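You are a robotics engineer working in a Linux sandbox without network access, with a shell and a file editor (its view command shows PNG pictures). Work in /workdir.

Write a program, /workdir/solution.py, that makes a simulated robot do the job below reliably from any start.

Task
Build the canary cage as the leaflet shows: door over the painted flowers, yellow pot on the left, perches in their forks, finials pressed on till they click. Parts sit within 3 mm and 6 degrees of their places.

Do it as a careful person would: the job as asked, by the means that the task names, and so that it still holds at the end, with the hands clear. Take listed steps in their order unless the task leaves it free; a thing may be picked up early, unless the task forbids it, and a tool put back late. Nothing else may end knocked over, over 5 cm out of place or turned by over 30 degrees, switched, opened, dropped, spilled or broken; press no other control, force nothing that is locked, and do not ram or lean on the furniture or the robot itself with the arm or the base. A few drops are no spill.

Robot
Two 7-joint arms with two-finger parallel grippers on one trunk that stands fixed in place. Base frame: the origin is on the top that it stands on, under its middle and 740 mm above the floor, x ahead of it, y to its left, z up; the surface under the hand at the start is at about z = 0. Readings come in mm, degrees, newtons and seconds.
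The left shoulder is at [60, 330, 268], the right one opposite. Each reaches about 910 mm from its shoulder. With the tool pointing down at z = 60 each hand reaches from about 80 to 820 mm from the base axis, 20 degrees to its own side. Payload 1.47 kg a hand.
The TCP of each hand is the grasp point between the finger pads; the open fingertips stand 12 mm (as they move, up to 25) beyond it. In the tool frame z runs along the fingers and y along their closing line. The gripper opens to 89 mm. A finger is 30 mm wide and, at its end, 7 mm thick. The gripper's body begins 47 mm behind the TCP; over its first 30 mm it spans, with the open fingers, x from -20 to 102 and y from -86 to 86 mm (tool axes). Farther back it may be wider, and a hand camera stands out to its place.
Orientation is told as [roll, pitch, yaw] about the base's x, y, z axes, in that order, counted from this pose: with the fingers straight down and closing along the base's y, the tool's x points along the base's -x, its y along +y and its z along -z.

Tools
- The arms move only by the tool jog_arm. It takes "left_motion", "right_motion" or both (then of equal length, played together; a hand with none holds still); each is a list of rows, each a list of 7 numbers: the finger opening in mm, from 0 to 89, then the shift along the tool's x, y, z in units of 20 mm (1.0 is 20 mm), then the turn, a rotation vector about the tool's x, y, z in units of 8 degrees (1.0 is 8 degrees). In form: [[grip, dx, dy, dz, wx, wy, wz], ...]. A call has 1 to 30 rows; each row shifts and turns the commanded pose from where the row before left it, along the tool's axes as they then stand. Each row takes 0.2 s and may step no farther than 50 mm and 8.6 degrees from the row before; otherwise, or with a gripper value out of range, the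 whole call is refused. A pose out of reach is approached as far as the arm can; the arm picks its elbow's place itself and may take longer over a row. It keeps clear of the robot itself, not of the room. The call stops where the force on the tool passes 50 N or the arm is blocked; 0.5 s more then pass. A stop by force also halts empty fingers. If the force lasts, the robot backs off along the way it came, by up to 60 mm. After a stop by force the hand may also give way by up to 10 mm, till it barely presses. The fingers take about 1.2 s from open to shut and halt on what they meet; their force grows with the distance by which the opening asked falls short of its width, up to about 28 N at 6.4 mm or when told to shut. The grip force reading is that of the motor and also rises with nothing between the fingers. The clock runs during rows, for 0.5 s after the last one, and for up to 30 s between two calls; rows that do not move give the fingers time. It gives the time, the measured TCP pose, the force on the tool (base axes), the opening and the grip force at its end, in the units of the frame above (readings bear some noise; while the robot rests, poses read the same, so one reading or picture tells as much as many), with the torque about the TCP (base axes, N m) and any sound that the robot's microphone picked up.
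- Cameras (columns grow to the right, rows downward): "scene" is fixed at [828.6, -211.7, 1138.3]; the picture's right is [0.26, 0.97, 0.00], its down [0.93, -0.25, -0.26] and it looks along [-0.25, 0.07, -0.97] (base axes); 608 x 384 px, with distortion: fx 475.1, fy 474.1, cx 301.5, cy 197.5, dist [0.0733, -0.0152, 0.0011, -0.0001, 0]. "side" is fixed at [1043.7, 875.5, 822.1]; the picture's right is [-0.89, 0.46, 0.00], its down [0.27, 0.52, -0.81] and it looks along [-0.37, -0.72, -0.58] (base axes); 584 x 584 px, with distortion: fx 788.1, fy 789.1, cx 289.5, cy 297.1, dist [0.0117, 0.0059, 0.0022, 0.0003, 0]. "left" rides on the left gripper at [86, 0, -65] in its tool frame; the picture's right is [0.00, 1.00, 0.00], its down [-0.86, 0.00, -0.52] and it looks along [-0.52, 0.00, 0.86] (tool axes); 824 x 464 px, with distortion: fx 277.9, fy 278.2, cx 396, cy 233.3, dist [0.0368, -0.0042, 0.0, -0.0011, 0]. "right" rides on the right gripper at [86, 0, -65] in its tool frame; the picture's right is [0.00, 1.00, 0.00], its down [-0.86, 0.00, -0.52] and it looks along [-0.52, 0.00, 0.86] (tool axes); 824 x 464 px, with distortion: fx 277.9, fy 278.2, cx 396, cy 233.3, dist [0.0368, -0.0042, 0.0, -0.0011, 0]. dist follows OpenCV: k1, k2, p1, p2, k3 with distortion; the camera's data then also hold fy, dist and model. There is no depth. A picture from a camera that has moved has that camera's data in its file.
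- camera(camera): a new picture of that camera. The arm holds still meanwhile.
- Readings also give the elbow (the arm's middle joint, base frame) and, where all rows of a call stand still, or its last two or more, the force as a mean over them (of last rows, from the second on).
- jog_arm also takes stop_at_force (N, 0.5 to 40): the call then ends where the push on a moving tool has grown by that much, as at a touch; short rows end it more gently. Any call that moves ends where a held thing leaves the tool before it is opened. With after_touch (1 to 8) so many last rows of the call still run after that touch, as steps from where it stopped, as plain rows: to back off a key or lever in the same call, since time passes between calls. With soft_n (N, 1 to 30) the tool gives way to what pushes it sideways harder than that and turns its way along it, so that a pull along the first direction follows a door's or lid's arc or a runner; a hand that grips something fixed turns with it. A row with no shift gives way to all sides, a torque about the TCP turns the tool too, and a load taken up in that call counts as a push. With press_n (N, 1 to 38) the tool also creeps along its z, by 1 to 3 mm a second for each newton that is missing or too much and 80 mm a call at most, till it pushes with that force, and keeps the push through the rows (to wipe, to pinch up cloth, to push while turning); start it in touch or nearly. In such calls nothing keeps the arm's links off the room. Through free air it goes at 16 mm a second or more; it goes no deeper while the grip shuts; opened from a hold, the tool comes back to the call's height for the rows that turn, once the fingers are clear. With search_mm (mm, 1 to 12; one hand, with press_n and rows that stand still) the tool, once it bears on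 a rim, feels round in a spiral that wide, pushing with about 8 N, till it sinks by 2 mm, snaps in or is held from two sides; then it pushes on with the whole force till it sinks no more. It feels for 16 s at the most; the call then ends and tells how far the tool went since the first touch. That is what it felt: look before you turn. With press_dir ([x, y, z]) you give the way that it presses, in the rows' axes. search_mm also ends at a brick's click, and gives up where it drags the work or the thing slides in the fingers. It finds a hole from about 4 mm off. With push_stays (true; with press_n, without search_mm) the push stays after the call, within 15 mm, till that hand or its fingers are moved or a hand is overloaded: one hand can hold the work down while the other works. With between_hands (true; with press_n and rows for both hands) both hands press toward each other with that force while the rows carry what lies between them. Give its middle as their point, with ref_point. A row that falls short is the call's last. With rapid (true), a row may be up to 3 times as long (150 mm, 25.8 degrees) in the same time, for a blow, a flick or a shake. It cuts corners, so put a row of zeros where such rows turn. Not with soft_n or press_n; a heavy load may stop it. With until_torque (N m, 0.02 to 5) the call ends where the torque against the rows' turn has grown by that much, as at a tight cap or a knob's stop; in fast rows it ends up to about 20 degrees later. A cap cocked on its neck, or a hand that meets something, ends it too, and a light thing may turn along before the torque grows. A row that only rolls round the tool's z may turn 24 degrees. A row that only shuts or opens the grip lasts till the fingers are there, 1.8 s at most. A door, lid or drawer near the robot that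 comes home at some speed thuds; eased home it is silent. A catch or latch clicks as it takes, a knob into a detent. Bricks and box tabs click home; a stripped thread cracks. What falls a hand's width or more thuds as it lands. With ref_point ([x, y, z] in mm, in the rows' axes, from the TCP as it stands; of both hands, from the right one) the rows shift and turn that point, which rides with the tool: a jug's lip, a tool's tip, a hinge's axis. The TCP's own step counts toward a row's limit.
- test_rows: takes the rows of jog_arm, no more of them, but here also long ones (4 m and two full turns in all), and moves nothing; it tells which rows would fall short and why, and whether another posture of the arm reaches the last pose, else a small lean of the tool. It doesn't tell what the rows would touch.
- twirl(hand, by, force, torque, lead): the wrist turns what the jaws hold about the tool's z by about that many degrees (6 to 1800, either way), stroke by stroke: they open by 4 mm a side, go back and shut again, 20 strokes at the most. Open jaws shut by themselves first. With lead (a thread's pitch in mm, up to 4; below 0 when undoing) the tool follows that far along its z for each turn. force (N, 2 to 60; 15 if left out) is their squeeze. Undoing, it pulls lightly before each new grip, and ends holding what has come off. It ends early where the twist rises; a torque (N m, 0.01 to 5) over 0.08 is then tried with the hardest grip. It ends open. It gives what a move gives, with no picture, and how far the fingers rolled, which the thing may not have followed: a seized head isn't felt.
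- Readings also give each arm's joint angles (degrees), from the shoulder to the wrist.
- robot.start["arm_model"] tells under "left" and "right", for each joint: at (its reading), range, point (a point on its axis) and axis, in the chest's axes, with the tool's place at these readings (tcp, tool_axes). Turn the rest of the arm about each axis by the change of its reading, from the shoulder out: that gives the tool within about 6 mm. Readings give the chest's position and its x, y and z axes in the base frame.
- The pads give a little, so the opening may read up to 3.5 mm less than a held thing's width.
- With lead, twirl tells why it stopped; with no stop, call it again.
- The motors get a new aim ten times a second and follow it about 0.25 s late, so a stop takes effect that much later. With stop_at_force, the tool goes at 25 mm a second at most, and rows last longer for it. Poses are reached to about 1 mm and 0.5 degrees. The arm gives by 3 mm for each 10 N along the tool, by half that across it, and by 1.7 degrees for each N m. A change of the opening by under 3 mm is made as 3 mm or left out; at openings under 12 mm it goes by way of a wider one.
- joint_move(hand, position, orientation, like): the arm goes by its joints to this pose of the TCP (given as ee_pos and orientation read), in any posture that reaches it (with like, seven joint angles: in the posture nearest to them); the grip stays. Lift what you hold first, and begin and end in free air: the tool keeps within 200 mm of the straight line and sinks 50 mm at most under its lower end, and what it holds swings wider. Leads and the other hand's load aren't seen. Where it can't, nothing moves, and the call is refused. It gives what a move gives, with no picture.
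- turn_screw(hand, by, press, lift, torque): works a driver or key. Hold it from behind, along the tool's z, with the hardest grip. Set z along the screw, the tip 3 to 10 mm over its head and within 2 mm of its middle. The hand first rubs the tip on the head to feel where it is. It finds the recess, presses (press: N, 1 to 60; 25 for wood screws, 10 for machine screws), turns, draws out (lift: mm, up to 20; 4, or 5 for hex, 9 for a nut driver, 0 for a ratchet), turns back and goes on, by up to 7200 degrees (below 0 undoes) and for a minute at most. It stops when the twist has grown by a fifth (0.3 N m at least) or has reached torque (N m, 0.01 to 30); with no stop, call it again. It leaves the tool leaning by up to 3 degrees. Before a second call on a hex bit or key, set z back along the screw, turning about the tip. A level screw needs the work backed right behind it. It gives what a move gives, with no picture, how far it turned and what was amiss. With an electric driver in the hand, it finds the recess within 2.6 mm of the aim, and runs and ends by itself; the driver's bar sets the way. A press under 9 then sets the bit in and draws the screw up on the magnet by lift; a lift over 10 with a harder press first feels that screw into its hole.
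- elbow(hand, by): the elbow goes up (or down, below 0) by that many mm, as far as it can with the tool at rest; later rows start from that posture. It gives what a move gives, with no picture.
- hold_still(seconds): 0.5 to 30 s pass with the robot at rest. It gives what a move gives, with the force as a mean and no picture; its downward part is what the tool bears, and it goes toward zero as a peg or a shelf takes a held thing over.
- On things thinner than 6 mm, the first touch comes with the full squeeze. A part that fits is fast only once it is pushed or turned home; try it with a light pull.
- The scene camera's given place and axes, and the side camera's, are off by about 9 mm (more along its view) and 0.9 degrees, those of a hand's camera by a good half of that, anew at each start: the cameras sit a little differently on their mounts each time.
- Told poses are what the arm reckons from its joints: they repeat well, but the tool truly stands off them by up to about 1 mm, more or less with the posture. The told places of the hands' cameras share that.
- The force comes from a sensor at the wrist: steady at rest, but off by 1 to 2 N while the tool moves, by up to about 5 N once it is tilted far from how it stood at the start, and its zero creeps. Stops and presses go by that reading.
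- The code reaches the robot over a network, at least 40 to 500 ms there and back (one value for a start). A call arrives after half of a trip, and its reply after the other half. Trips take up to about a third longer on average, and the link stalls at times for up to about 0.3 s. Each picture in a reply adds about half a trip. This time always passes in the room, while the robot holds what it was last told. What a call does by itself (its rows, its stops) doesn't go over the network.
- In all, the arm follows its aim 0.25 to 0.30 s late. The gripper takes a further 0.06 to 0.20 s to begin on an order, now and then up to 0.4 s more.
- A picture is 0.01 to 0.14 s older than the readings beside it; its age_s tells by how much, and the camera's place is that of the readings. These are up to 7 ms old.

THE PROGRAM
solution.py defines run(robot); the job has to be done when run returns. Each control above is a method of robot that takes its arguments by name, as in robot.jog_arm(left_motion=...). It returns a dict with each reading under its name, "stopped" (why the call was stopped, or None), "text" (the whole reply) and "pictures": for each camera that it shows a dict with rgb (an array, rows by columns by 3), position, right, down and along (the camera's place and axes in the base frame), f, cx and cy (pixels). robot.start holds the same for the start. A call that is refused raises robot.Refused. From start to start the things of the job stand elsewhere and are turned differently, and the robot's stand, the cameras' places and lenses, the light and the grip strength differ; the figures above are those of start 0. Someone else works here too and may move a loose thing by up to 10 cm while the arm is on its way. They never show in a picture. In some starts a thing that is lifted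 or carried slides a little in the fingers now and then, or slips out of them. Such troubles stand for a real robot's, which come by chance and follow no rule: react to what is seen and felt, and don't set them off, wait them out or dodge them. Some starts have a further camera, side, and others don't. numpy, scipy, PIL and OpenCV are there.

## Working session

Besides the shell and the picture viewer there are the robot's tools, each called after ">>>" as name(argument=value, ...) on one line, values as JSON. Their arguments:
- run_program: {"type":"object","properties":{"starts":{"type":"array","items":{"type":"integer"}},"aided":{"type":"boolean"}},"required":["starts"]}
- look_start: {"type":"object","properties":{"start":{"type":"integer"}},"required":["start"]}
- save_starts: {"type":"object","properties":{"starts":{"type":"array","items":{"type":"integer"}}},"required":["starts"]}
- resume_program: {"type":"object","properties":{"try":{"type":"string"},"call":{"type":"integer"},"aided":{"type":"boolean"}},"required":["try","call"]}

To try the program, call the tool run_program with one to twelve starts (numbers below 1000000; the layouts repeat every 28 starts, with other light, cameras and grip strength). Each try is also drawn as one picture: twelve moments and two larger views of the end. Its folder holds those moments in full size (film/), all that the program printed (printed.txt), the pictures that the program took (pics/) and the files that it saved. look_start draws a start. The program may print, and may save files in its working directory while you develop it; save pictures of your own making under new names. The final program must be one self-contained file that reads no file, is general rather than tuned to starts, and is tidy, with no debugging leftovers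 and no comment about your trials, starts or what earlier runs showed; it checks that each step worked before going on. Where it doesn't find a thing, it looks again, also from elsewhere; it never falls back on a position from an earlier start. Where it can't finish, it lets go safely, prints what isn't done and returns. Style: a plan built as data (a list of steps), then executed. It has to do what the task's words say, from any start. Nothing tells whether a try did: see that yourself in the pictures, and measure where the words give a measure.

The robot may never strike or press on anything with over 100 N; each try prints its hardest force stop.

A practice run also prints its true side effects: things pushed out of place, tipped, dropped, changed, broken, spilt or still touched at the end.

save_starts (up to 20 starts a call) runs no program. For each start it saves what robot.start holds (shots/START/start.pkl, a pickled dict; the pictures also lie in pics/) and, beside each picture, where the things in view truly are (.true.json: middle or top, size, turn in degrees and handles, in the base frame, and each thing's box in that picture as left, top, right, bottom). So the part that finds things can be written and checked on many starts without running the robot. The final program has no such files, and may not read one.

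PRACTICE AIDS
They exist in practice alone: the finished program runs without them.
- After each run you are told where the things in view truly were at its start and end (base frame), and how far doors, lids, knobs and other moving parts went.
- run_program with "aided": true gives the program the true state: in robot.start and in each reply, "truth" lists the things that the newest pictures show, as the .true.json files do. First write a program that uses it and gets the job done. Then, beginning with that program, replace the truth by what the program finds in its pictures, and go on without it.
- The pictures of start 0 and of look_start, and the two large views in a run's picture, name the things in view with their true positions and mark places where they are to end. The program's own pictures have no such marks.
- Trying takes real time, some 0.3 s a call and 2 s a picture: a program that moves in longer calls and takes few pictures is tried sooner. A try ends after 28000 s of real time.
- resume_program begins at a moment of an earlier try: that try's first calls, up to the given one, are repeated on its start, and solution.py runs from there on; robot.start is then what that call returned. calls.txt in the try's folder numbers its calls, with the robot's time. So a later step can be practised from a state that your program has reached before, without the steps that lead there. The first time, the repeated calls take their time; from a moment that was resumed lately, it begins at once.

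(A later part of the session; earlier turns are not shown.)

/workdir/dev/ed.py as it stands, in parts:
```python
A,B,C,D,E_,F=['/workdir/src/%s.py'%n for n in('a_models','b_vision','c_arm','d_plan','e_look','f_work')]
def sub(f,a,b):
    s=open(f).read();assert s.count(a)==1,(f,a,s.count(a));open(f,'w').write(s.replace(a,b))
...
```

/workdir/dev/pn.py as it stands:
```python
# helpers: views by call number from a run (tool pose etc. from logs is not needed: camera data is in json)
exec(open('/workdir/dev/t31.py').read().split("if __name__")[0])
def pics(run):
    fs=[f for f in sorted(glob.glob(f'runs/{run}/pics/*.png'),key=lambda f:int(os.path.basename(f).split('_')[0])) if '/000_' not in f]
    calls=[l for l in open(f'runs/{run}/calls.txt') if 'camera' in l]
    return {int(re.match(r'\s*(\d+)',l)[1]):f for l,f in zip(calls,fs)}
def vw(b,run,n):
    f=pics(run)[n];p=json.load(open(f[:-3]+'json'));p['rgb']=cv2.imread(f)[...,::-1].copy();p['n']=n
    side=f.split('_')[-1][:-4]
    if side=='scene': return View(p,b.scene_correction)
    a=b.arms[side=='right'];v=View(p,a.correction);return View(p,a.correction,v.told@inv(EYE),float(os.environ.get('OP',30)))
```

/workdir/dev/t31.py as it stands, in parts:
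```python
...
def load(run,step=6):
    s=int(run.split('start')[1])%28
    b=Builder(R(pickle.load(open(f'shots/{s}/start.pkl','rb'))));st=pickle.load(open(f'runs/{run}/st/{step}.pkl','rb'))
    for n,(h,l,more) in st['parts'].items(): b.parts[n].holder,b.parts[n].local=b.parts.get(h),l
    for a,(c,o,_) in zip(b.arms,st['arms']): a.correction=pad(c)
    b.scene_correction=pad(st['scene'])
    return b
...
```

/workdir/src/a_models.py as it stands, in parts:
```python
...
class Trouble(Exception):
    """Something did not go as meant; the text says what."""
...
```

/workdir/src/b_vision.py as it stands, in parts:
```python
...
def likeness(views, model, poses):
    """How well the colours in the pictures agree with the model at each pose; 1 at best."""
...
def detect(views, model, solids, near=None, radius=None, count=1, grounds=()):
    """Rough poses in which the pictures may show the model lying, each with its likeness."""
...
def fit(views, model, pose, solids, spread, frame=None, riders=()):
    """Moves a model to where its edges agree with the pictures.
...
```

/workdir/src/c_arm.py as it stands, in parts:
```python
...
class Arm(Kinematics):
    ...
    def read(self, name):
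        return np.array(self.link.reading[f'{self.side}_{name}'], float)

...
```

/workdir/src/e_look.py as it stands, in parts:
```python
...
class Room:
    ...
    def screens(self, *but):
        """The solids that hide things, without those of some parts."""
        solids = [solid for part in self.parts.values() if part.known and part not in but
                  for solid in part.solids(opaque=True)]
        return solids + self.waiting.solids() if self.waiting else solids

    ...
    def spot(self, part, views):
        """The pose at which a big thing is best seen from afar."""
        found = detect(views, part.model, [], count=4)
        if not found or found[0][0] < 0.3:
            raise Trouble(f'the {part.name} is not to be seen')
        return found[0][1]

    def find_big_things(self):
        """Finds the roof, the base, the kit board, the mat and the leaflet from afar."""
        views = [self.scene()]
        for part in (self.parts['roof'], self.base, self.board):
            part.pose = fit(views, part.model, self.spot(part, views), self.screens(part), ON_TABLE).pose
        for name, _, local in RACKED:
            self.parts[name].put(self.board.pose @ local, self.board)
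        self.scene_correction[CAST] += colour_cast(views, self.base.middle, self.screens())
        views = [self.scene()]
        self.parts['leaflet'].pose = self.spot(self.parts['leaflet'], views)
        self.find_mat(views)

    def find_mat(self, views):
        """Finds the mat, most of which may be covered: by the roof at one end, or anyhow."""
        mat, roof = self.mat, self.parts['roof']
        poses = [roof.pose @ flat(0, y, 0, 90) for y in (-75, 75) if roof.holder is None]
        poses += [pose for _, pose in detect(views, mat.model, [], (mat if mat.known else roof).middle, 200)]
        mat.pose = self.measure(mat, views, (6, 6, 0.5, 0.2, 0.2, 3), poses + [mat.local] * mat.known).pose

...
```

```bash
cd /workdir && cat dev/z_log.py; cat dev/lg.sh; cat dev/ov.py; cat dev/t31.py; cat dev/ed.py
```

```text
# ======================= dev only =======================
import sys as _sys, time as _time, pickle as _pickle, os as _os, traceback as _tb
np.set_printoptions(precision=1, suppress=True, linewidth=200)
_L = open('log.txt', 'w'); _S = {'n': 0, 'pic': 0, 'b': None, 'ov': 0}
_FITS = open('fits.pkl', 'wb')
def _log(*a): print(*a, file=_L, flush=True)
def _desc(p): return '(%.1f %.1f %.1f|%.1f|%s)' % (*p[:3, 3], np.degrees(np.arctan2(p[1, 0], p[0, 0])), np.round(p[:3, 2], 2).tolist())
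def _name(model):
    for p in _S['b'].parts.values():
        if p.model is model: return p.name.split()[0] if model in () or p.name[-1].isdigit() else p.name
    return '?'
_call = Link.call
def _c(self, control, **k):
    _S['n'] += 1
    r = _call(self, control, **k)
    side = k.get('hand') or ('left' if 'left_motion' in k else 'right' if 'right_motion' in k else None)
    if side:
        n = len(k.get(side + '_motion', []))
        opt = {a: b for a, b in k.items() if a in ('stop_at_force', 'press_n', 'search_mm', 'soft_n')}
        snd = [l[:120] for l in r['text'].split('\n') if 'heard' in l]
        if 'press_n' in k: open('press.txt', 'a').write(r['text'] + '\n\n')
        _log('   #%d t%.0f %s %s%s %s w%.1f F%s j3=%.0f' % (_S['n'], r['time'], control[:3], side[0], n or '', np.array(r[side + '_ee_pos']), r[side + '_grip_width'], np.array(r[side + '_contact_force']), r[side + '_joint angles'][2]), opt or '', r['stopped'] or '', snd or '')
    return r
Link.call = _c
def _p(self, camera):
    _S['n'] += 1; _S['pic'] += 1
    r = self.robot.camera(camera=camera); _S['truth'] = r.get('truth')
    pic = r['pictures'][camera]; pic['n'] = _S['n']; pic['k'] = _S['pic']
    return pic
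Link.picture = _p
def _truth(model, pose):
    T = _S.get('truth'); T = T.get('things') if isinstance(T, dict) else T
    if not T: return ''
    P = np.vstack([apply(s.pose, grid(*[(-h, h) for h in s.half])) for s in model.solids]); c = apply(pose, ((P.min(0) + P.max(0)) / 2)[None])[0]
    t = min(T, key=lambda t: norm(t['centre'] - c))
    return 'T%s t%s' % (t['centre'] - c, t['tilt']) if norm(t['centre'] - c) < 30 else ''
_vi = View.__init__
def _v(self, picture, correction, *a): _vi(self, picture, correction, *a); self.cast = correction[9:].copy()
View.__init__ = _v
_fit = fit
def fit(views, model, pose, solids, spread, frame=None, riders=()):
    t = _time.process_time(); r = _fit(views, model, pose, solids, spread, frame, riders)
    who = _sys._getframe(1).f_code.co_name; up = _sys._getframe(2).f_code.co_name
    if who[0] == '<': who, up = up, _sys._getframe(3).f_code.co_name
    if who == 'measure': who, up = (up, _sys._getframe(4).f_code.co_name)
    if who == 'measure_load': who += str(_sys._getframe(1).f_locals.get('slide', [0])[0])
    if who not in ('scored', 'calibrate') or 'self' in _sys._getframe(1).f_locals:
        fr = shift(*apply(pose, model.middle[None])[0]) if frame is None else frame
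        _log('  fit %s<%s %s pics%s sup %.2f n%d d%s -> %s %.1fs' % (who, up, _name(model), [v.picture['n'] for v in views], r.support, r.count, as_six(inv(fr) @ r.pose @ inv(pose) @ fr), _desc(r.pose), _time.process_time() - t), _truth(model, r.pose))
        _pickle.dump(dict(who=who, up=up, name=_name(model), pose=pose, solids=[(s.pose, s.half, s.round) for s in solids], spread=spread, frame=frame, riders=[(_name(m), l) for m, l in riders], views=[(v.picture['n'], v.picture['k'], np.r_[v.correction, getattr(v, 'cast', (0, 0))], v.tool, getattr(v, 'opening', 89)) for v in views], out=r.pose, sup=r.support), _FITS); _FITS.flush()
        if _OVERLAYS and views:
            _S['ov'] += 1; v = views[-1]; im = cv2.resize(v.picture['rgb'][..., ::-1], None, fx=2, fy=2, interpolation=cv2.INTER_CUBIC); us = []
            for m, l in [(model, np.eye(4)), *riders]:
                E = Edges(v, m, r.pose @ l, solids).scan(4); o, w = E.match(.6); us += list(E.pixels)
                for u, ww in zip(E.pixels, w): cv2.circle(im, tuple(int(round(((a + .5) * 2 - .5) * 8)) for a in u), 8, (255, 0, 255) if ww > .4 else (0, 255, 255), -1, cv2.LINE_AA, 3)
            if us:
                lo = np.maximum(np.min(us, 0) * 2 - 70, 0).astype(int); hi = (np.max(us, 0) * 2 + 70).astype(int); im = im[lo[1]:hi[1], lo[0]:hi[0]]
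            _os.makedirs('ov', exist_ok=True); cv2.imwrite('ov/%04d_%s_%s.jpg' % (v.picture['n'], who, _name(model).replace(' ', '')), im)
    return r
_rec = recognise
def recognise(views, model, solids, near, radius, *a, **k):
    t = _time.process_time(); r = _rec(views, model, solids, near, radius, *a, **k)
    _log('  recognise %s pics%s r%d' % (_name(model), [v.picture['n'] for v in views], radius), *['%.2f/%.2f/%d%s' % (s, f.support, f.count, _desc(f.pose)) for s, f in r[:3]], '%.1fs' % (_time.process_time() - t))
    return r
_cal = calibrate
def calibrate(*a):
    r = _cal(*a); _log('  calibrate', np.round(r[0], 2).tolist(), _desc(r[1]), '%.2f' % r[2]); return r
_cc = colour_cast
def colour_cast(*a):
    r = _cc(*a); _log('  cast', np.round(r, 2).tolist()); return r
_flo = flower_contrast
def flower_contrast(*a):
    r = _flo(*a); _log('  flowers', r); return r
_pl = plan_leg
def plan_leg(arms, part, *a, **k):
    t = _time.process_time(); r = _pl(arms, part, *a, **k)
    first = r
    while True:
        _log(' LEG', part.name, r and '%s %s c%.1f at%s z%s %s>%s' % (r.arm.side, 'relay' if r.relay else 'final' if r.seat.final else 'rest', r.cost, r.grasp.tool[:3, 3], np.round(r.grasp.tool[:3, 2], 2).tolist(), _desc(r.source), _desc(r.goal)), '%.1fs' % (_time.process_time() - t))
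        r = r and r.relay
        if not r: return first
_rng = np.random.default_rng()
_tk = Builder.take
def _take(self, part, leg):
    _tk(self, part, leg)
    kind = part.name.split()[-1] if not part.name[-1].isdigit() else part.name.split()[-2]
    n = _S.setdefault('drops', {})
    if _rng.random() < _DROPS.get(kind, 0) and n.get(kind, 0) < 2 and part.name not in n and part is not self.base:
        n[kind] = n.get(kind, 0) + 1; n[part.name] = 1
        _S['drop'] = _rng.integers(1, 14)
_fo = Arm.follow
def _follow(self, poses, **o):
    if self.load is not None and _S.get('drop') and not o and len(poses) > 1 and norm((poses[-1] - self.aim)[:3, 3]) > 20:
        if _S['drop'] <= len(poses):
            k = _S.pop('drop'); _fo(self, poses[:k]); load, op = self.load, self.opening
            _log(' !! DEV DROP', load.name, _desc(load.pose)); self.load = None
            self.grip(self.width + 5); self.load = load; self.grip(op)
            return _fo(self, poses[k:])
        _S['drop'] -= len(poses)
    return _fo(self, poses, **o)
Builder.take = _take; Arm.follow = _follow
_lo = Builder.lower
def _lower(self, *a): _S.pop('drop', None); return _lo(self, *a)
Builder.lower = _lower
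_ti = Trouble.__init__
def _t(self, *a): _ti(self, *a); _log(' !!', type(self).__name__, *a)
Trouble.__init__ = _t
def _wrap(name):
    f = getattr(Builder, name)
    def g(self, *a, **k):
        _log(' >', name); r = f(self, *a, **k)
        if r is not None: _log(' <', name, r)
        return r
    setattr(Builder, name, g)
for _n in ('take', 'put', 'lower', 'sits_right', 'locate', 'recover', 'verify', 'find_again', 'hand_over', 'set_down', 'look_across', 'aim'):
    if hasattr(Builder, _n): _wrap(_n)
def _state(b):
    nm = lambda h: None if h is None else getattr(h, 'name', None) or h.side
    return dict(parts={n: (nm(p.holder), p.local, {k: v for k, v in vars(p).items() if k not in ('name', 'model', 'holder', 'local')}) for n, p in b.parts.items()}, arms=[(a.correction, a.opening, a.shoulder) for a in b.arms], scene=b.scene_correction, n=_S['n'])
def run(robot):
    first = 0
    if _RESUME:
        st = _pickle.loads(_RESUME); first = st['index']; _S['n'] = st['n']
        robot.start.setdefault('arm_model', {s: {'point': [a[2] - robot.start['chest position']]} for s, a in zip(('left', 'right'), st['arms'])})
    b = _S['b'] = Builder(robot); plan = make_plan(b)
    if _RESUME:
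        for n, (h, l, more) in st['parts'].items(): b.parts[n].holder, b.parts[n].local = b.parts.get(h), l; vars(b.parts[n]).update(more)
        for a, (c, o, _) in zip(b.arms, st['arms']): a.correction, a.opening = np.r_[c, 0, 0][:11], o
        b.scene_correction = np.r_[st["scene"], 0, 0][:11]
    t0 = _time.time(); _os.makedirs('st', exist_ok=True)
    for index, (text, action, arguments) in list(enumerate(plan))[first:_LAST]:
        if index in _SKIP: continue
        _log('== %d %s  call %d  real %.0f' % (index, text, _S['n'], _time.time() - t0))
        _pickle.dump({**_state(b), 'index': index}, open('st/%d.pkl' % index, 'wb'))
        try: action(*arguments)
        except Trouble as trouble:
            print('Stopped at', text, ':', trouble); _log('== 99 stand down call 0 real 0'); b.stand_down(); return
        except Exception:
            _log(_tb.format_exc()); print('CRASH', text, _tb.format_exc()[-300:]); return
    print('built', _S['n'], 'calls', round(_time.time() - t0), 's')
#!/bin/bash
# lg.sh RUN FROM [N] [all]
f=runs/$1/log.txt
if [ -n "$4" ]; then sed -n "/^== $2 /,\$p" $f; else sed -n "/^== $2 /,\$p" $f | grep -v '^   #'; fi | sed -E 's/ [0-9]+\.[0-9]s$//; s/\[0\.0, -?0\.0, 1\.0\]|\[-0\.0, -?0\.0, 1\.0\]/up/g; s/  +/ /g; s/measure_//' | cut -c1-${W:-150} | head -${3:-40}
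import sys,cv2,glob,numpy as np
# ov.py H cols RUN:pattern ...
H,cols=int(sys.argv[1]),int(sys.argv[2]);ims=[]
for a in sys.argv[3:]:
    run,pats=a.split(':')
    for p in pats.split(','):
        for f in sorted(glob.glob(f'/workdir/runs/{run}/ov/{p.zfill(4) if p.isdigit() else p}*')):
            i=cv2.imread(f);s=min(H/i.shape[0],1500/cols*1.3/i.shape[1]);i=cv2.resize(i,None,fx=s,fy=s,interpolation=cv2.INTER_CUBIC if s>1 else cv2.INTER_AREA)
            i=np.pad(i,((0,H-i.shape[0]),(0,3),(0,0))) if i.shape[0]<=H else i[:H]
            cv2.putText(i,f.split('/')[-1][:4],(3,16),0,.5,(0,255,0),1);ims.append(i)
rows=[np.hstack(ims[k:k+cols]) for k in range(0,len(ims),cols)];W=max(r.shape[1] for r in rows)
cv2.imwrite('/workdir/v/a.png',np.vstack([np.pad(r,((0,0),(0,W-r.shape[1]),(0,0))) for r in rows]));print(W,len(ims))
# offline planner test from measured states
exec(open('/workdir/dev/rp.py').read())
class R:
    def __init__(s,st):s.start=st
def load(run,step=6):
    s=int(run.split('start')[1])%28
    b=Builder(R(pickle.load(open(f'shots/{s}/start.pkl','rb'))));st=pickle.load(open(f'runs/{run}/st/{step}.pkl','rb'))
    for n,(h,l,more) in st['parts'].items(): b.parts[n].holder,b.parts[n].local=b.parts.get(h),l
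    for a,(c,o,_) in zip(b.arms,st['arms']): a.correction=pad(c)
    b.scene_correction=pad(st['scene'])
    return b
def desc(p): return '(%d %d %d|%s)'%(*p.middle,np.round(p.pose[:3,2],1).tolist()) if p.known else '?'
if __name__=='__main__' and sys.argv[0].endswith('t31.py'):
  only=os.environ.get('ONLY')
  for run in sys.argv[1:]:
    b=load(run);out=''
    if not only: print(run,*[n[:2]+desc(b.parts[n]) for n in ['yellow pot','blue pot',*FINIALS]])
    for text,act,args in make_plan(b):
        if act==b.draw_base_near:
            way=b.way_for_base(*args);b.base.pose=shift(*way)@b.base.pose;out+=' way%s'%way[:2]
        if act!=b.fit_part: continue
        n,seat=args
        if only and n not in only: b.spare(n)[0].put(seat.pose,b.base);continue
        p=b.choose(n,seat);n=p.name
        if not p.known: out+=' '+n+'?';p.put(seat.pose,b.base);continue
        o=''
        for k in range(4):
            leg=plan_leg(b.arms,p,seat,b.board,b.obstacles(p))
            if leg is None:o+='X';break
            o+=leg.arm.side[0]+('%.0f'%leg.cost if leg.cost>6 and k==0 else '');p.put(leg.goal)
            if leg.seat.final:break
        p.put(seat.pose,b.base);out+=' '+n[:2]+n[-1]+':'+o if len(o)>1 or o=='X' else ''
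    print('  ',run,out,flush=True)
A,B,C,D,E_,F=['/workdir/src/%s.py'%n for n in('a_models','b_vision','c_arm','d_plan','e_look','f_work')]
def sub(f,a,b):
    s=open(f).read();assert s.count(a)==1,(f,a,s.count(a));open(f,'w').write(s.replace(a,b))
def between(f,a,b,new):
    s=open(f).read();assert s.count(a)==1,(f,a,s.count(a));i=s.index(a);j=len(s) if b is None else s.index(b,i);open(f,'w').write(s[:i]+new+s[j:])
```

```bash
cd /workdir && cat > dev/t58.py <<'E'
exec(open('/workdir/dev/pn.py').read())
import time
def leaf(views, model, screens):
    roughs=[pose for _,pose in detect(views, model, [], count=2)]
    fits=[fit(views, model, pose, screens, (25,25,1,.3,.3,7)) for pose in roughs]
    sc=[f.support+likeness(views,model,f.pose)/2 for f in fits]
    o=np.argsort(sc)[::-1]
    return [(sc[i],fits[i]) for i in o]
runs=sorted(d[5:] for d in glob.glob('runs/02[4-8]_*'))
for run in runs[int(sys.argv[1])::2]:
    try: b=load(run,2)
    except Exception as e: print(run,e);continue
    ps=pics(run);sc=[n for n,f in ps.items() if 'scene' in f]
    v=vw(b,run,sc[1]);L=b.parts['leaflet'];old=L.pose
    t=time.time();r=leaf([v],L.model,b.screens(L))
    s=int(run.split('start')[1])%28
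    T=[t for t in json.load(open(glob.glob(f'shots/{s}/pics/*scene*.true.json')[0] if glob.glob(f'shots/{s}/pics/*scene*.true.json') else glob.glob(f'shots/{s}/*scene*.true.json')[0])) ] 
    d=lambda p:'(%d %d %d|%d)'%(*p[:3,3],np.degrees(np.arctan2(p[1,0],p[0,0])))
    print(run,s,'old',d(old),*['%.2f/%.2f%s'%(c,f.support,d(f.pose)) for c,f in r[:3]],'%.1fs'%(time.time()-t),flush=True)
E
ls shots/1 shots/1/pics; (python dev/t58.py 0 > v/l0.txt 2>&1 &  python dev/t58.py 1 > v/l1.txt 2>&1; wait); sort -k2 -n v/l0.txt v/l1.txt
```

```text
shots/1:
pics
start.pkl

shots/1/pics:
000_left.json
000_left.png
000_left.true.json
000_right.json
000_right.png
000_right.true.json
000_scene.json
000_scene.png
000_scene.true.json
000_side.json
000_side.png
000_side.true.json
024_start0 0 old (360 -448 0|89) 1.12/0.82(357 -445 1|89) 0.46/0.32(675 -567 0|-178) 0.35/0.24(720 -430 202|177) 6.0s
027_start27 [Errno 2] No such file or directory: 'runs/027_start27/st/2.pkl'
025_start1 1 old (521 -388 0|77) 0.85/0.58(590 -307 203|131) 0.39/0.40(604 -3 203|-134) 0.25/0.26(575 -713 0|61) 7.6s
028_start29 1 old (531 -390 203|36) 0.87/0.61(591 -318 202|132) 0.62/0.53(530 -129 0|-44) 0.35/0.31(531 -358 0|36) 6.9s
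024_start2 2 old (318 -411 0|91) 1.26/0.93(320 -410 0|91) 0.58/0.47(121 -438 203|-76) 0.31/0.29(531 -584 0|87) 8.3s
028_start31 3 old (341 -391 0|87) 1.13/0.85(336 -392 0|84) 0.38/0.32(-81 241 202|-91) 0.30/0.21(416 -521 202|15) 8.2s
024_start4 4 old (339 -382 0|93) 1.29/0.95(334 -378 0|93) 0.52/0.41(450 -383 202|93) 0.34/0.28(650 -379 0|176) 7.4s
028_start32 4 old (348 -394 0|92) 1.19/0.88(350 -391 0|93) 0.47/0.43(470 -378 203|93) 0.34/0.21(-117 289 202|-63) 7.4s
025_start5 5 old (333 -411 0|91) 0.83/0.55(327 -408 0|90) 0.55/0.46(147 -416 202|-84) 0.33/0.37(327 -140 0|-93) 7.2s
028_start61 5 old (351 -411 0|92) 0.98/0.66(346 -407 0|91) 0.85/0.75(115 -414 202|-88) 0.27/0.15(657 -709 0|140) 5.7s
026_start6 6 old (352 -398 0|87) 0.87/0.53(350 -395 0|86) 0.34/0.24(-59 242 203|-112) 0.32/0.27(740 -380 203|178) 6.7s
026_start8 8 old (294 -404 0|92) 0.89/0.61(291 -400 0|90) 0.34/0.28(376 -512 202|29) 0.23/0.22(662 -214 202|-157) 8.3s
025_start9 9 old (333 -388 0|88) 1.24/0.90(336 -385 0|90) 0.62/0.52(929 -498 0|-179) 0.52/0.41(168 -396 203|-77) 5.9s
028_start37 9 old (349 -383 0|90) 0.96/0.65(343 -381 -1|89) 0.60/0.53(467 -385 202|89) 0.38/0.36(725 -293 202|178) 5.7s
025_start10 10 old (333 -417 0|87) 1.08/0.75(327 -415 0|86) 0.50/0.41(439 -407 202|86) 0.32/0.27(635 -345 0|-177) 8.2s
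028_start38 10 old (325 -451 0|88) 1.09/0.77(323 -447 0|86) 0.55/0.38(133 -445 203|-88) 0.22/0.27(655 -295 202|-177) 6.4s
026_start11 11 old (338 -405 0|98) 0.95/0.66(334 -402 1|97) 0.32/0.30(440 -513 202|32) 0.24/0.22(180 -115 0|-64) 7.9s
026_start13 13 old (388 -469 0|17) 0.73/0.53(346 -413 0|84) 0.30/0.22(431 -607 203|46) 0.27/0.21(762 -358 203|-175) 6.6s
026_start14 14 old (319 -426 0|96) 1.08/0.78(324 -423 1|97) 0.27/0.25(643 -338 0|-163) 0.27/0.17(-3 339 203|-96) 7.3s
025_start15 15 old (349 -402 0|94) 0.94/0.65(344 -399 1|92) 0.41/0.28(-124 327 202|-61) 0.35/0.30(462 -500 202|28) 7.9s
028_start43 15 old (356 -427 0|92) 0.97/0.68(352 -423 1|92) 0.37/0.26(454 -533 203|25) 0.28/0.29(506 -349 202|-111) 7.4s
026_start16 16 old (366 -404 0|91) 1.16/0.83(362 -401 0|90) 0.34/0.40(349 -128 0|-89) 0.32/0.22(447 -530 203|29) 6.8s
026_start17 17 old (355 -434 0|86) 1.06/0.74(352 -431 0|86) 0.58/0.54(148 -419 202|-93) 0.36/0.37(711 -546 202|-175) 4.9s
025_start18 18 old (339 -388 0|90) 1.12/0.83(335 -385 0|88) 0.49/0.33(428 -488 203|27) 0.33/0.30(-118 401 203|-95) 7.8s
028_start46 18 old (358 -418 0|90) 1.04/0.76(353 -416 0|89) 0.46/0.29(456 -495 203|30) 0.28/0.21(651 -257 202|-128) 7.0s
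025_start19 19 old (366 -437 0|87) 0.99/0.67(362 -438 -1|86) 0.41/0.31(673 -386 0|179) 0.39/0.34(435 -582 202|15) 6.5s
028_start47 19 old (363 -414 0|88) 1.07/0.76(359 -408 0|88) 0.39/0.33(663 -365 0|-179) 0.38/0.39(615 -295 203|-179) 5.8s
026_start20 20 old (370 -441 0|81) 0.97/0.68(369 -441 -1|82) 0.43/0.34(494 -510 202|25) 0.28/0.20(-102 383 202|-81) 7.8s
025_start21 21 old (329 -402 0|96) 0.85/0.57(327 -397 0|94) 0.29/0.34(732 -520 0|-175) 0.28/0.25(624 -452 203|160) 7.0s
028_start49 21 old (328 -399 0|95) 1.09/0.78(323 -396 2|95) 0.49/0.44(109 -418 202|-84) 0.27/0.32(604 -498 203|123) 7.1s
025_start22 22 old (355 -433 0|87) 1.02/0.66(351 -427 0|86) 0.71/0.62(121 -421 202|-92) 0.30/0.31(235 -136 0|-58) 4.4s
028_start50 22 old (337 -441 0|87) 1.09/0.81(333 -437 0|87) 0.32/0.28(460 -525 202|26) 0.30/0.25(580 -276 0|-151) 7.3s
026_start23 23 old (309 -449 0|87) 1.09/0.78(308 -442 0|86) 0.42/0.29(394 -557 203|25) 0.34/0.24(214 -146 0|-74) 6.2s
024_start24 24 old (305 -418 0|92) 1.00/0.67(314 -411 0|95) 0.61/0.51(122 -424 202|-86) 0.36/0.37(246 -77 0|-91) 6.4s
024_start25 25 old (366 -426 0|83) 0.92/0.60(360 -424 0|82) 0.40/0.31(-71 206 203|-91) 0.26/0.28(637 -403 203|-178) 7.5s
024_start26 26 old (384 -408 0|83) 0.87/0.61(388 -410 0|84) 0.39/0.41(343 -97 0|-93) 0.34/0.28(442 -558 203|13) 7.6s
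025_start27 27 old (328 -412 0|85) 1.12/0.83(324 -410 0|84) 0.39/0.26(417 -497 203|26) 0.22/0.18(545 -300 203|-94) 6.6s
026_start27 27 old (328 -413 0|85) 1.12/0.83(324 -410 0|84) 0.37/0.25(409 -499 203|28) 0.22/0.17(547 -289 203|-94) 7.0s
028_start55 27 old (358 -403 0|85) 1.01/0.69(355 -399 0|84) 0.33/0.25(698 -286 203|-171) 0.32/0.24(689 -314 0|-163) 6.6s
```

```bash
cd /workdir && python - <<'E'
exec(open('dev/ed.py').read())
sub(E_,"""        self.parts['leaflet'].pose = self.spot(self.parts['leaflet'], views)
        self.find_mat(views)
""","""        self.find_leaflet(views)
        self.find_mat(views)

    def find_leaflet(self, views):
        \"\"\"Finds the leaflet, whose colours alone don't tell which way it faces.\"\"\"
        leaflet = self.parts['leaflet']
        fits = [fit(views, leaflet.model, pose, self.screens(leaflet), (25, 25, 1, 0.3, 0.3, 7))
                for _, pose in detect(views, leaflet.model, [], count=3)]
        if not fits:
            raise Trouble('the leaflet is not to be seen')
        leaflet.pose = max(fits, key=lambda found: found.support + likeness(views, leaflet.model, found.pose)).pose
""")
E
W=170 dev/lg.sh 028_start43 14 70 all
```

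```text
== 14 back panel fitted call 367 real 1392
 LEG back panel right final c3.2 at[-28. 0. 145.6] z[0.0, 0.0, -1.0] (520.2 94.2 15.0|-89.9|up)>(552.7 -103.6 35.0|-169.1|up)
 > take
 #368 t612 jog r3 [ 320.2 -459.7 430.1] w20.4 F[ 0.1 -0.2 -0.2] j3=-1 
 #369 t614 joi l [509.7 240.1 369.4] w34.0 F[ 0.3 -0.3 0.5] j3=-5 
 #370 t615 joi l [319.5 460.7 430.6] w34.0 F[ 0.5 -0.4 0.1] j3=-1 
 #371 t617 joi r [ 480.9 -352. 406.5] w20.0 F[-0.3 0. -0.2] j3=-0 
 #372 t619 joi r [ 570.2 -134.6 332.4] w20.0 F[-0.2 0.1 -0.2] j3=1 
 #373 t620 joi r [519.3 121.3 215.2] w20.0 F[-0.7 -0.2 -0.5] j3=2 
 fit look_again<seize back panel pics[375] sup 0.65 n130 d[ 0.5 0.6 0.1 0.3 -0.6 -0.3] -> (520.8 93.7 15.2|-90.2|[-0.0, 0.01, 1.0]) 0.1s 
 #376 t623 jog r1 [520.2 123.9 215.2] w20.0 F[-0.2 0. 0.1] j3=2 
 #377 t626 jog r10 [520.3 123.4 169.7] w20.0 F[ 0. 0. -0.2] j3=2 {'stop_at_force': 6.0} 
 #378 t627 jog r5 [520.1 123.5 160.8] w20.0 F[-0.4 0.1 -0.2] j3=2 {'stop_at_force': 6.0} 
 fit look_again<seize back panel pics[380] sup 0.54 n106 d[-0.2 0.1 -0.1 -0. 0. 0.1] -> (520.9 93.9 15.0|-90.0|[-0.0, 0.01, 1.0]) 0.1s 
 #381 t630 jog r3 [520.2 123.5 161.1] w6.0 F[-0.1 0.4 -0.4] j3=2 
 #382 t632 jog r4 [520.6 123.4 190.6] w6.0 F[-0.2 -0.1 -0.7] j3=2 
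 > put
 > aim
 #383 t635 jog r9 [482. 85. 390.5] w6.0 F[ 0. 0. -0.9] j3=3 
 #384 t637 joi r [ 551.3 -103.9 390.3] w6.0 F[-0.6 0.1 -0.5] j3=-0 
 #385 t637 jog r1 [ 551.5 -103.6 379.7] w6.0 F[-0.3 0.1 -0.8] j3=-0 
 fit load1<seen back panel pics[387] sup 0.68 n80 d[-1.2 -0.1 0.9 -0.2 0.4 0. ] -> (523.5 -109.7 232.2|-168.8|[-0.01, 0.0, 1.0]) 0.1s 
 fit cage<aim base pics[387] sup 0.74 n442 d[-0.4 0.1 1.1 -0. 0.2 -0.5] -> (565.5 -172.3 1.1|10.4|up) 0.4s 
 > look_across
 #388 t642 joi l [464.6 258.1 414.7] w34.0 F[ 0.4 -0.5 0.3] j3=0 
 #389 t644 joi l [496.5 40.1 409.2] w34.0 F[ 0.3 -0.4 -0.2] j3=1 
 fit look_across<aim base pics[391] sup 0.73 n445 d[ 1.1 1.2 0.7 -0.1 0.1 0.5] -> (566.6 -171.1 0.7|10.9|up) 0.5s 
 fit look_across<g back panel pics[391] sup 0.55 n265 d[ 0.7 0.3 -1.4 0.1 -0.1 -0.2] -> (524.3 -108.8 233.2|-168.1|[-0.01, 0.0, 1.0]) 0.2s 
 fit look_across<g back panel pics[391] sup 0.55 n264 d[ 0.7 0.3 -1.4 0.1 -0.1 -0.2] -> (524.3 -108.8 233.2|-168.1|[-0.01, 0.0, 1.0]) 0.2s 
 fit look_across<g back panel pics[391] sup 0.55 n263 d[ 0.7 0.3 -1.5 0.1 -0.1 -0.2] -> (524.3 -108.8 233.2|-168.1|[-0.01, 0.0, 1.0]) 0.2s 
 #392 t649 joi l [464.3 258.2 414. ] w34.0 F[ 0.7 -0.3 -0.2] j3=-0 
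 #393 t651 joi l [320.1 459.6 430.3] w34.0 F[ 0.1 -0.2 0. ] j3=-0 
 #394 t653 jog r7 [ 552.1 -104.6 348.9] w6.0 F[-0.2 0.1 -0.7] j3=-0 {'stop_at_force': 4.5} 
 fit load1<seen back panel pics[396] sup 0.62 n96 d[-0.6 -0.4 1.6 -0.1 0.2 -0.1] -> (522.8 -109.3 201.7|-169.2|up) 0.1s 
 fit cage<aim base pics[396] sup 0.72 n407 d[ 0.3 -0. 0.9 -0.1 0.2 0. ] -> (565.7 -172.3 0.9|10.4|up) 0.4s 
 #397 t657 jog r7 [582.4 -98.5 349.7] w6.0 F[-0.1 -0.1 -0.4] j3=-0 {'stop_at_force': 4.5} 
 < aim True
 > lower
 #398 t659 jog r5 [576.1 -99.7 334.4] w6.0 F[-0.4 -0.1 -0.7] j3=-0 {'stop_at_force': 6.0} 
 #399 t662 jog r11 [576.4 -99.7 324.8] w6.0 F[-0.3 0.1 -0.6] j3=-0 {'stop_at_force': 3.0} 
 #400 t662 jog r1 [573.9 -99.2 323.8] w6.0 F[ 0. -0.2 -0.5] j3=-0 {'stop_at_force': 6.0} 
 #401 t665 jog r10 [581.6 -98. 317. ] w6.0 F[-0.3 0. -1. ] j3=-0 {'stop_at_force': 3.0} 
 #402 t666 jog r1 [582.5 -97.9 315.1] w6.0 F[-0.3 -0.3 -0.9] j3=-0 
 #403 t672 jog r30 [582.4 -97.5 201.3] w6.0 F[ 1.1 -0.3 8.1] j3=0 {'stop_at_force': 12.0} 
 #404 t674 jog r2 [584.2 -97.1 198. ] w6.0 F[ 2.1 0.1 13.5] j3=0 {'stop_at_force': 12.0} 
 #405 t676 jog r13 [586.2 -97.2 194.6] w6.0 F[1.8 0.3 1.1] j3=0 {'stop_at_force': 6.0} stopped in row 7 (right hand): the force on the tool changed by as much as was aske
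 < lower False
 #406 t680 jog r20 [582.2 -98.9 350.6] w6.0 F[-0.3 0. -1. ] j3=1 
 > aim
 #407 t681 jog r2 [581.4 -99.2 391. ] w6.0 F[-0.4 0. -0.9] j3=1 
 #408 t682 joi r [ 552.6 -103.5 390.7] w6.0 F[ 0. -0.2 -0.4] j3=1 
 #409 t683 jog r1 [ 552.4 -103.5 380. ] w6.0 F[-0.1 -0.5 -1.2] j3=1 
 fit load1<seen back panel pics[411] sup 0.60 n85 d[-0.3 -0.1 1. -0.2 -0.7 0. ] -> (520.9 -109.0 234.0|-169.9|[0.02, 0.0, 1.0]) 0.1s 
 fit cage<aim base pics[411] sup 0.73 n422 d[-0.9 0.4 0.8 0. 0.1 0.3] -> (564.8 -171.9 0.8|10.8|up) 0.4s 
 > look_across
 #412 t688 joi l [463.6 259.3 414.5] w34.0 F[ 0. -0.1 0.1] j3=0 
 #413 t690 joi l [495.9 40.6 411. ] w34.0 F[0.3 0. 0.5] j3=2 
 fit look_across<aim base pics[415] sup 0.72 n434 d[ 1.4 0.6 0.5 -0.1 0.1 0.4] -> (566.2 -171.4 0.5|11.2|up) 0.6s 
 fit look_across<g back panel pics[415] sup 0.57 n261 d[ 0.5 0.3 -1.7 0.3 -0.5 0.1] -> (520.9 -107.8 235.4|-169.6|[0.03, 0.0, 1.0]) 0.2s 
 fit look_across<g back panel pics[415] sup 0.57 n260 d[ 0.5 0.3 -1.7 0.3 -0.4 0.2] -> (521.0 -107.8 235.4|-169.6|[0.03, 0.0, 1.0]) 0.2s 
 fit look_across<g back panel pics[415] sup 0.57 n261 d[ 0.5 0.3 -1.7 0.3 -0.5 0.1] -> (520.9 -107.8 235.4|-169.6|[0.03, 0.0, 1.0]) 0.2s 
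 #416 t695 joi l [464.1 259.5 414.5] w34.0 F[0.1 0. 0. ] j3=0 
 #417 t697 joi l [320.3 459.8 430.3] w34.0 F[ 0.1 -0.1 0.1] j3=-1 
 #418 t699 jog r7 [ 550.4 -103.1 347.6] w6.0 F[-0.5 -0.3 -0.8] j3=1 {'stop_at_force': 4.5} 
 fit load1<seen back panel pics[420] sup 0.64 n122 d[ 0.7 0.1 0.7 -1.2 -0.4 0.1] -> (522.1 -111.0 202.8|-169.5|[0.01, 0.02, 1.0]) 0.1s 
 fit cage<aim base pics[420] sup 0.75 n429 d[ 0.1 -0. 0.9 0. 0.1 -0. ] -> (564.9 -171.9 0.9|10.8|up) 0.5s 
 #421 t703 jog r6 [579.3 -98.8 348.6] w6.0 F[-0.4 -0.1 -0.6] j3=1 {'stop_at_force': 4.5} 
 < aim True
 > lower
 #422 t705 jog r6 [586.3 -96.9 329.9] w6.0 F[-0.4 -0.1 -0.9] j3=1 {'stop_at_force': 6.0} 
```

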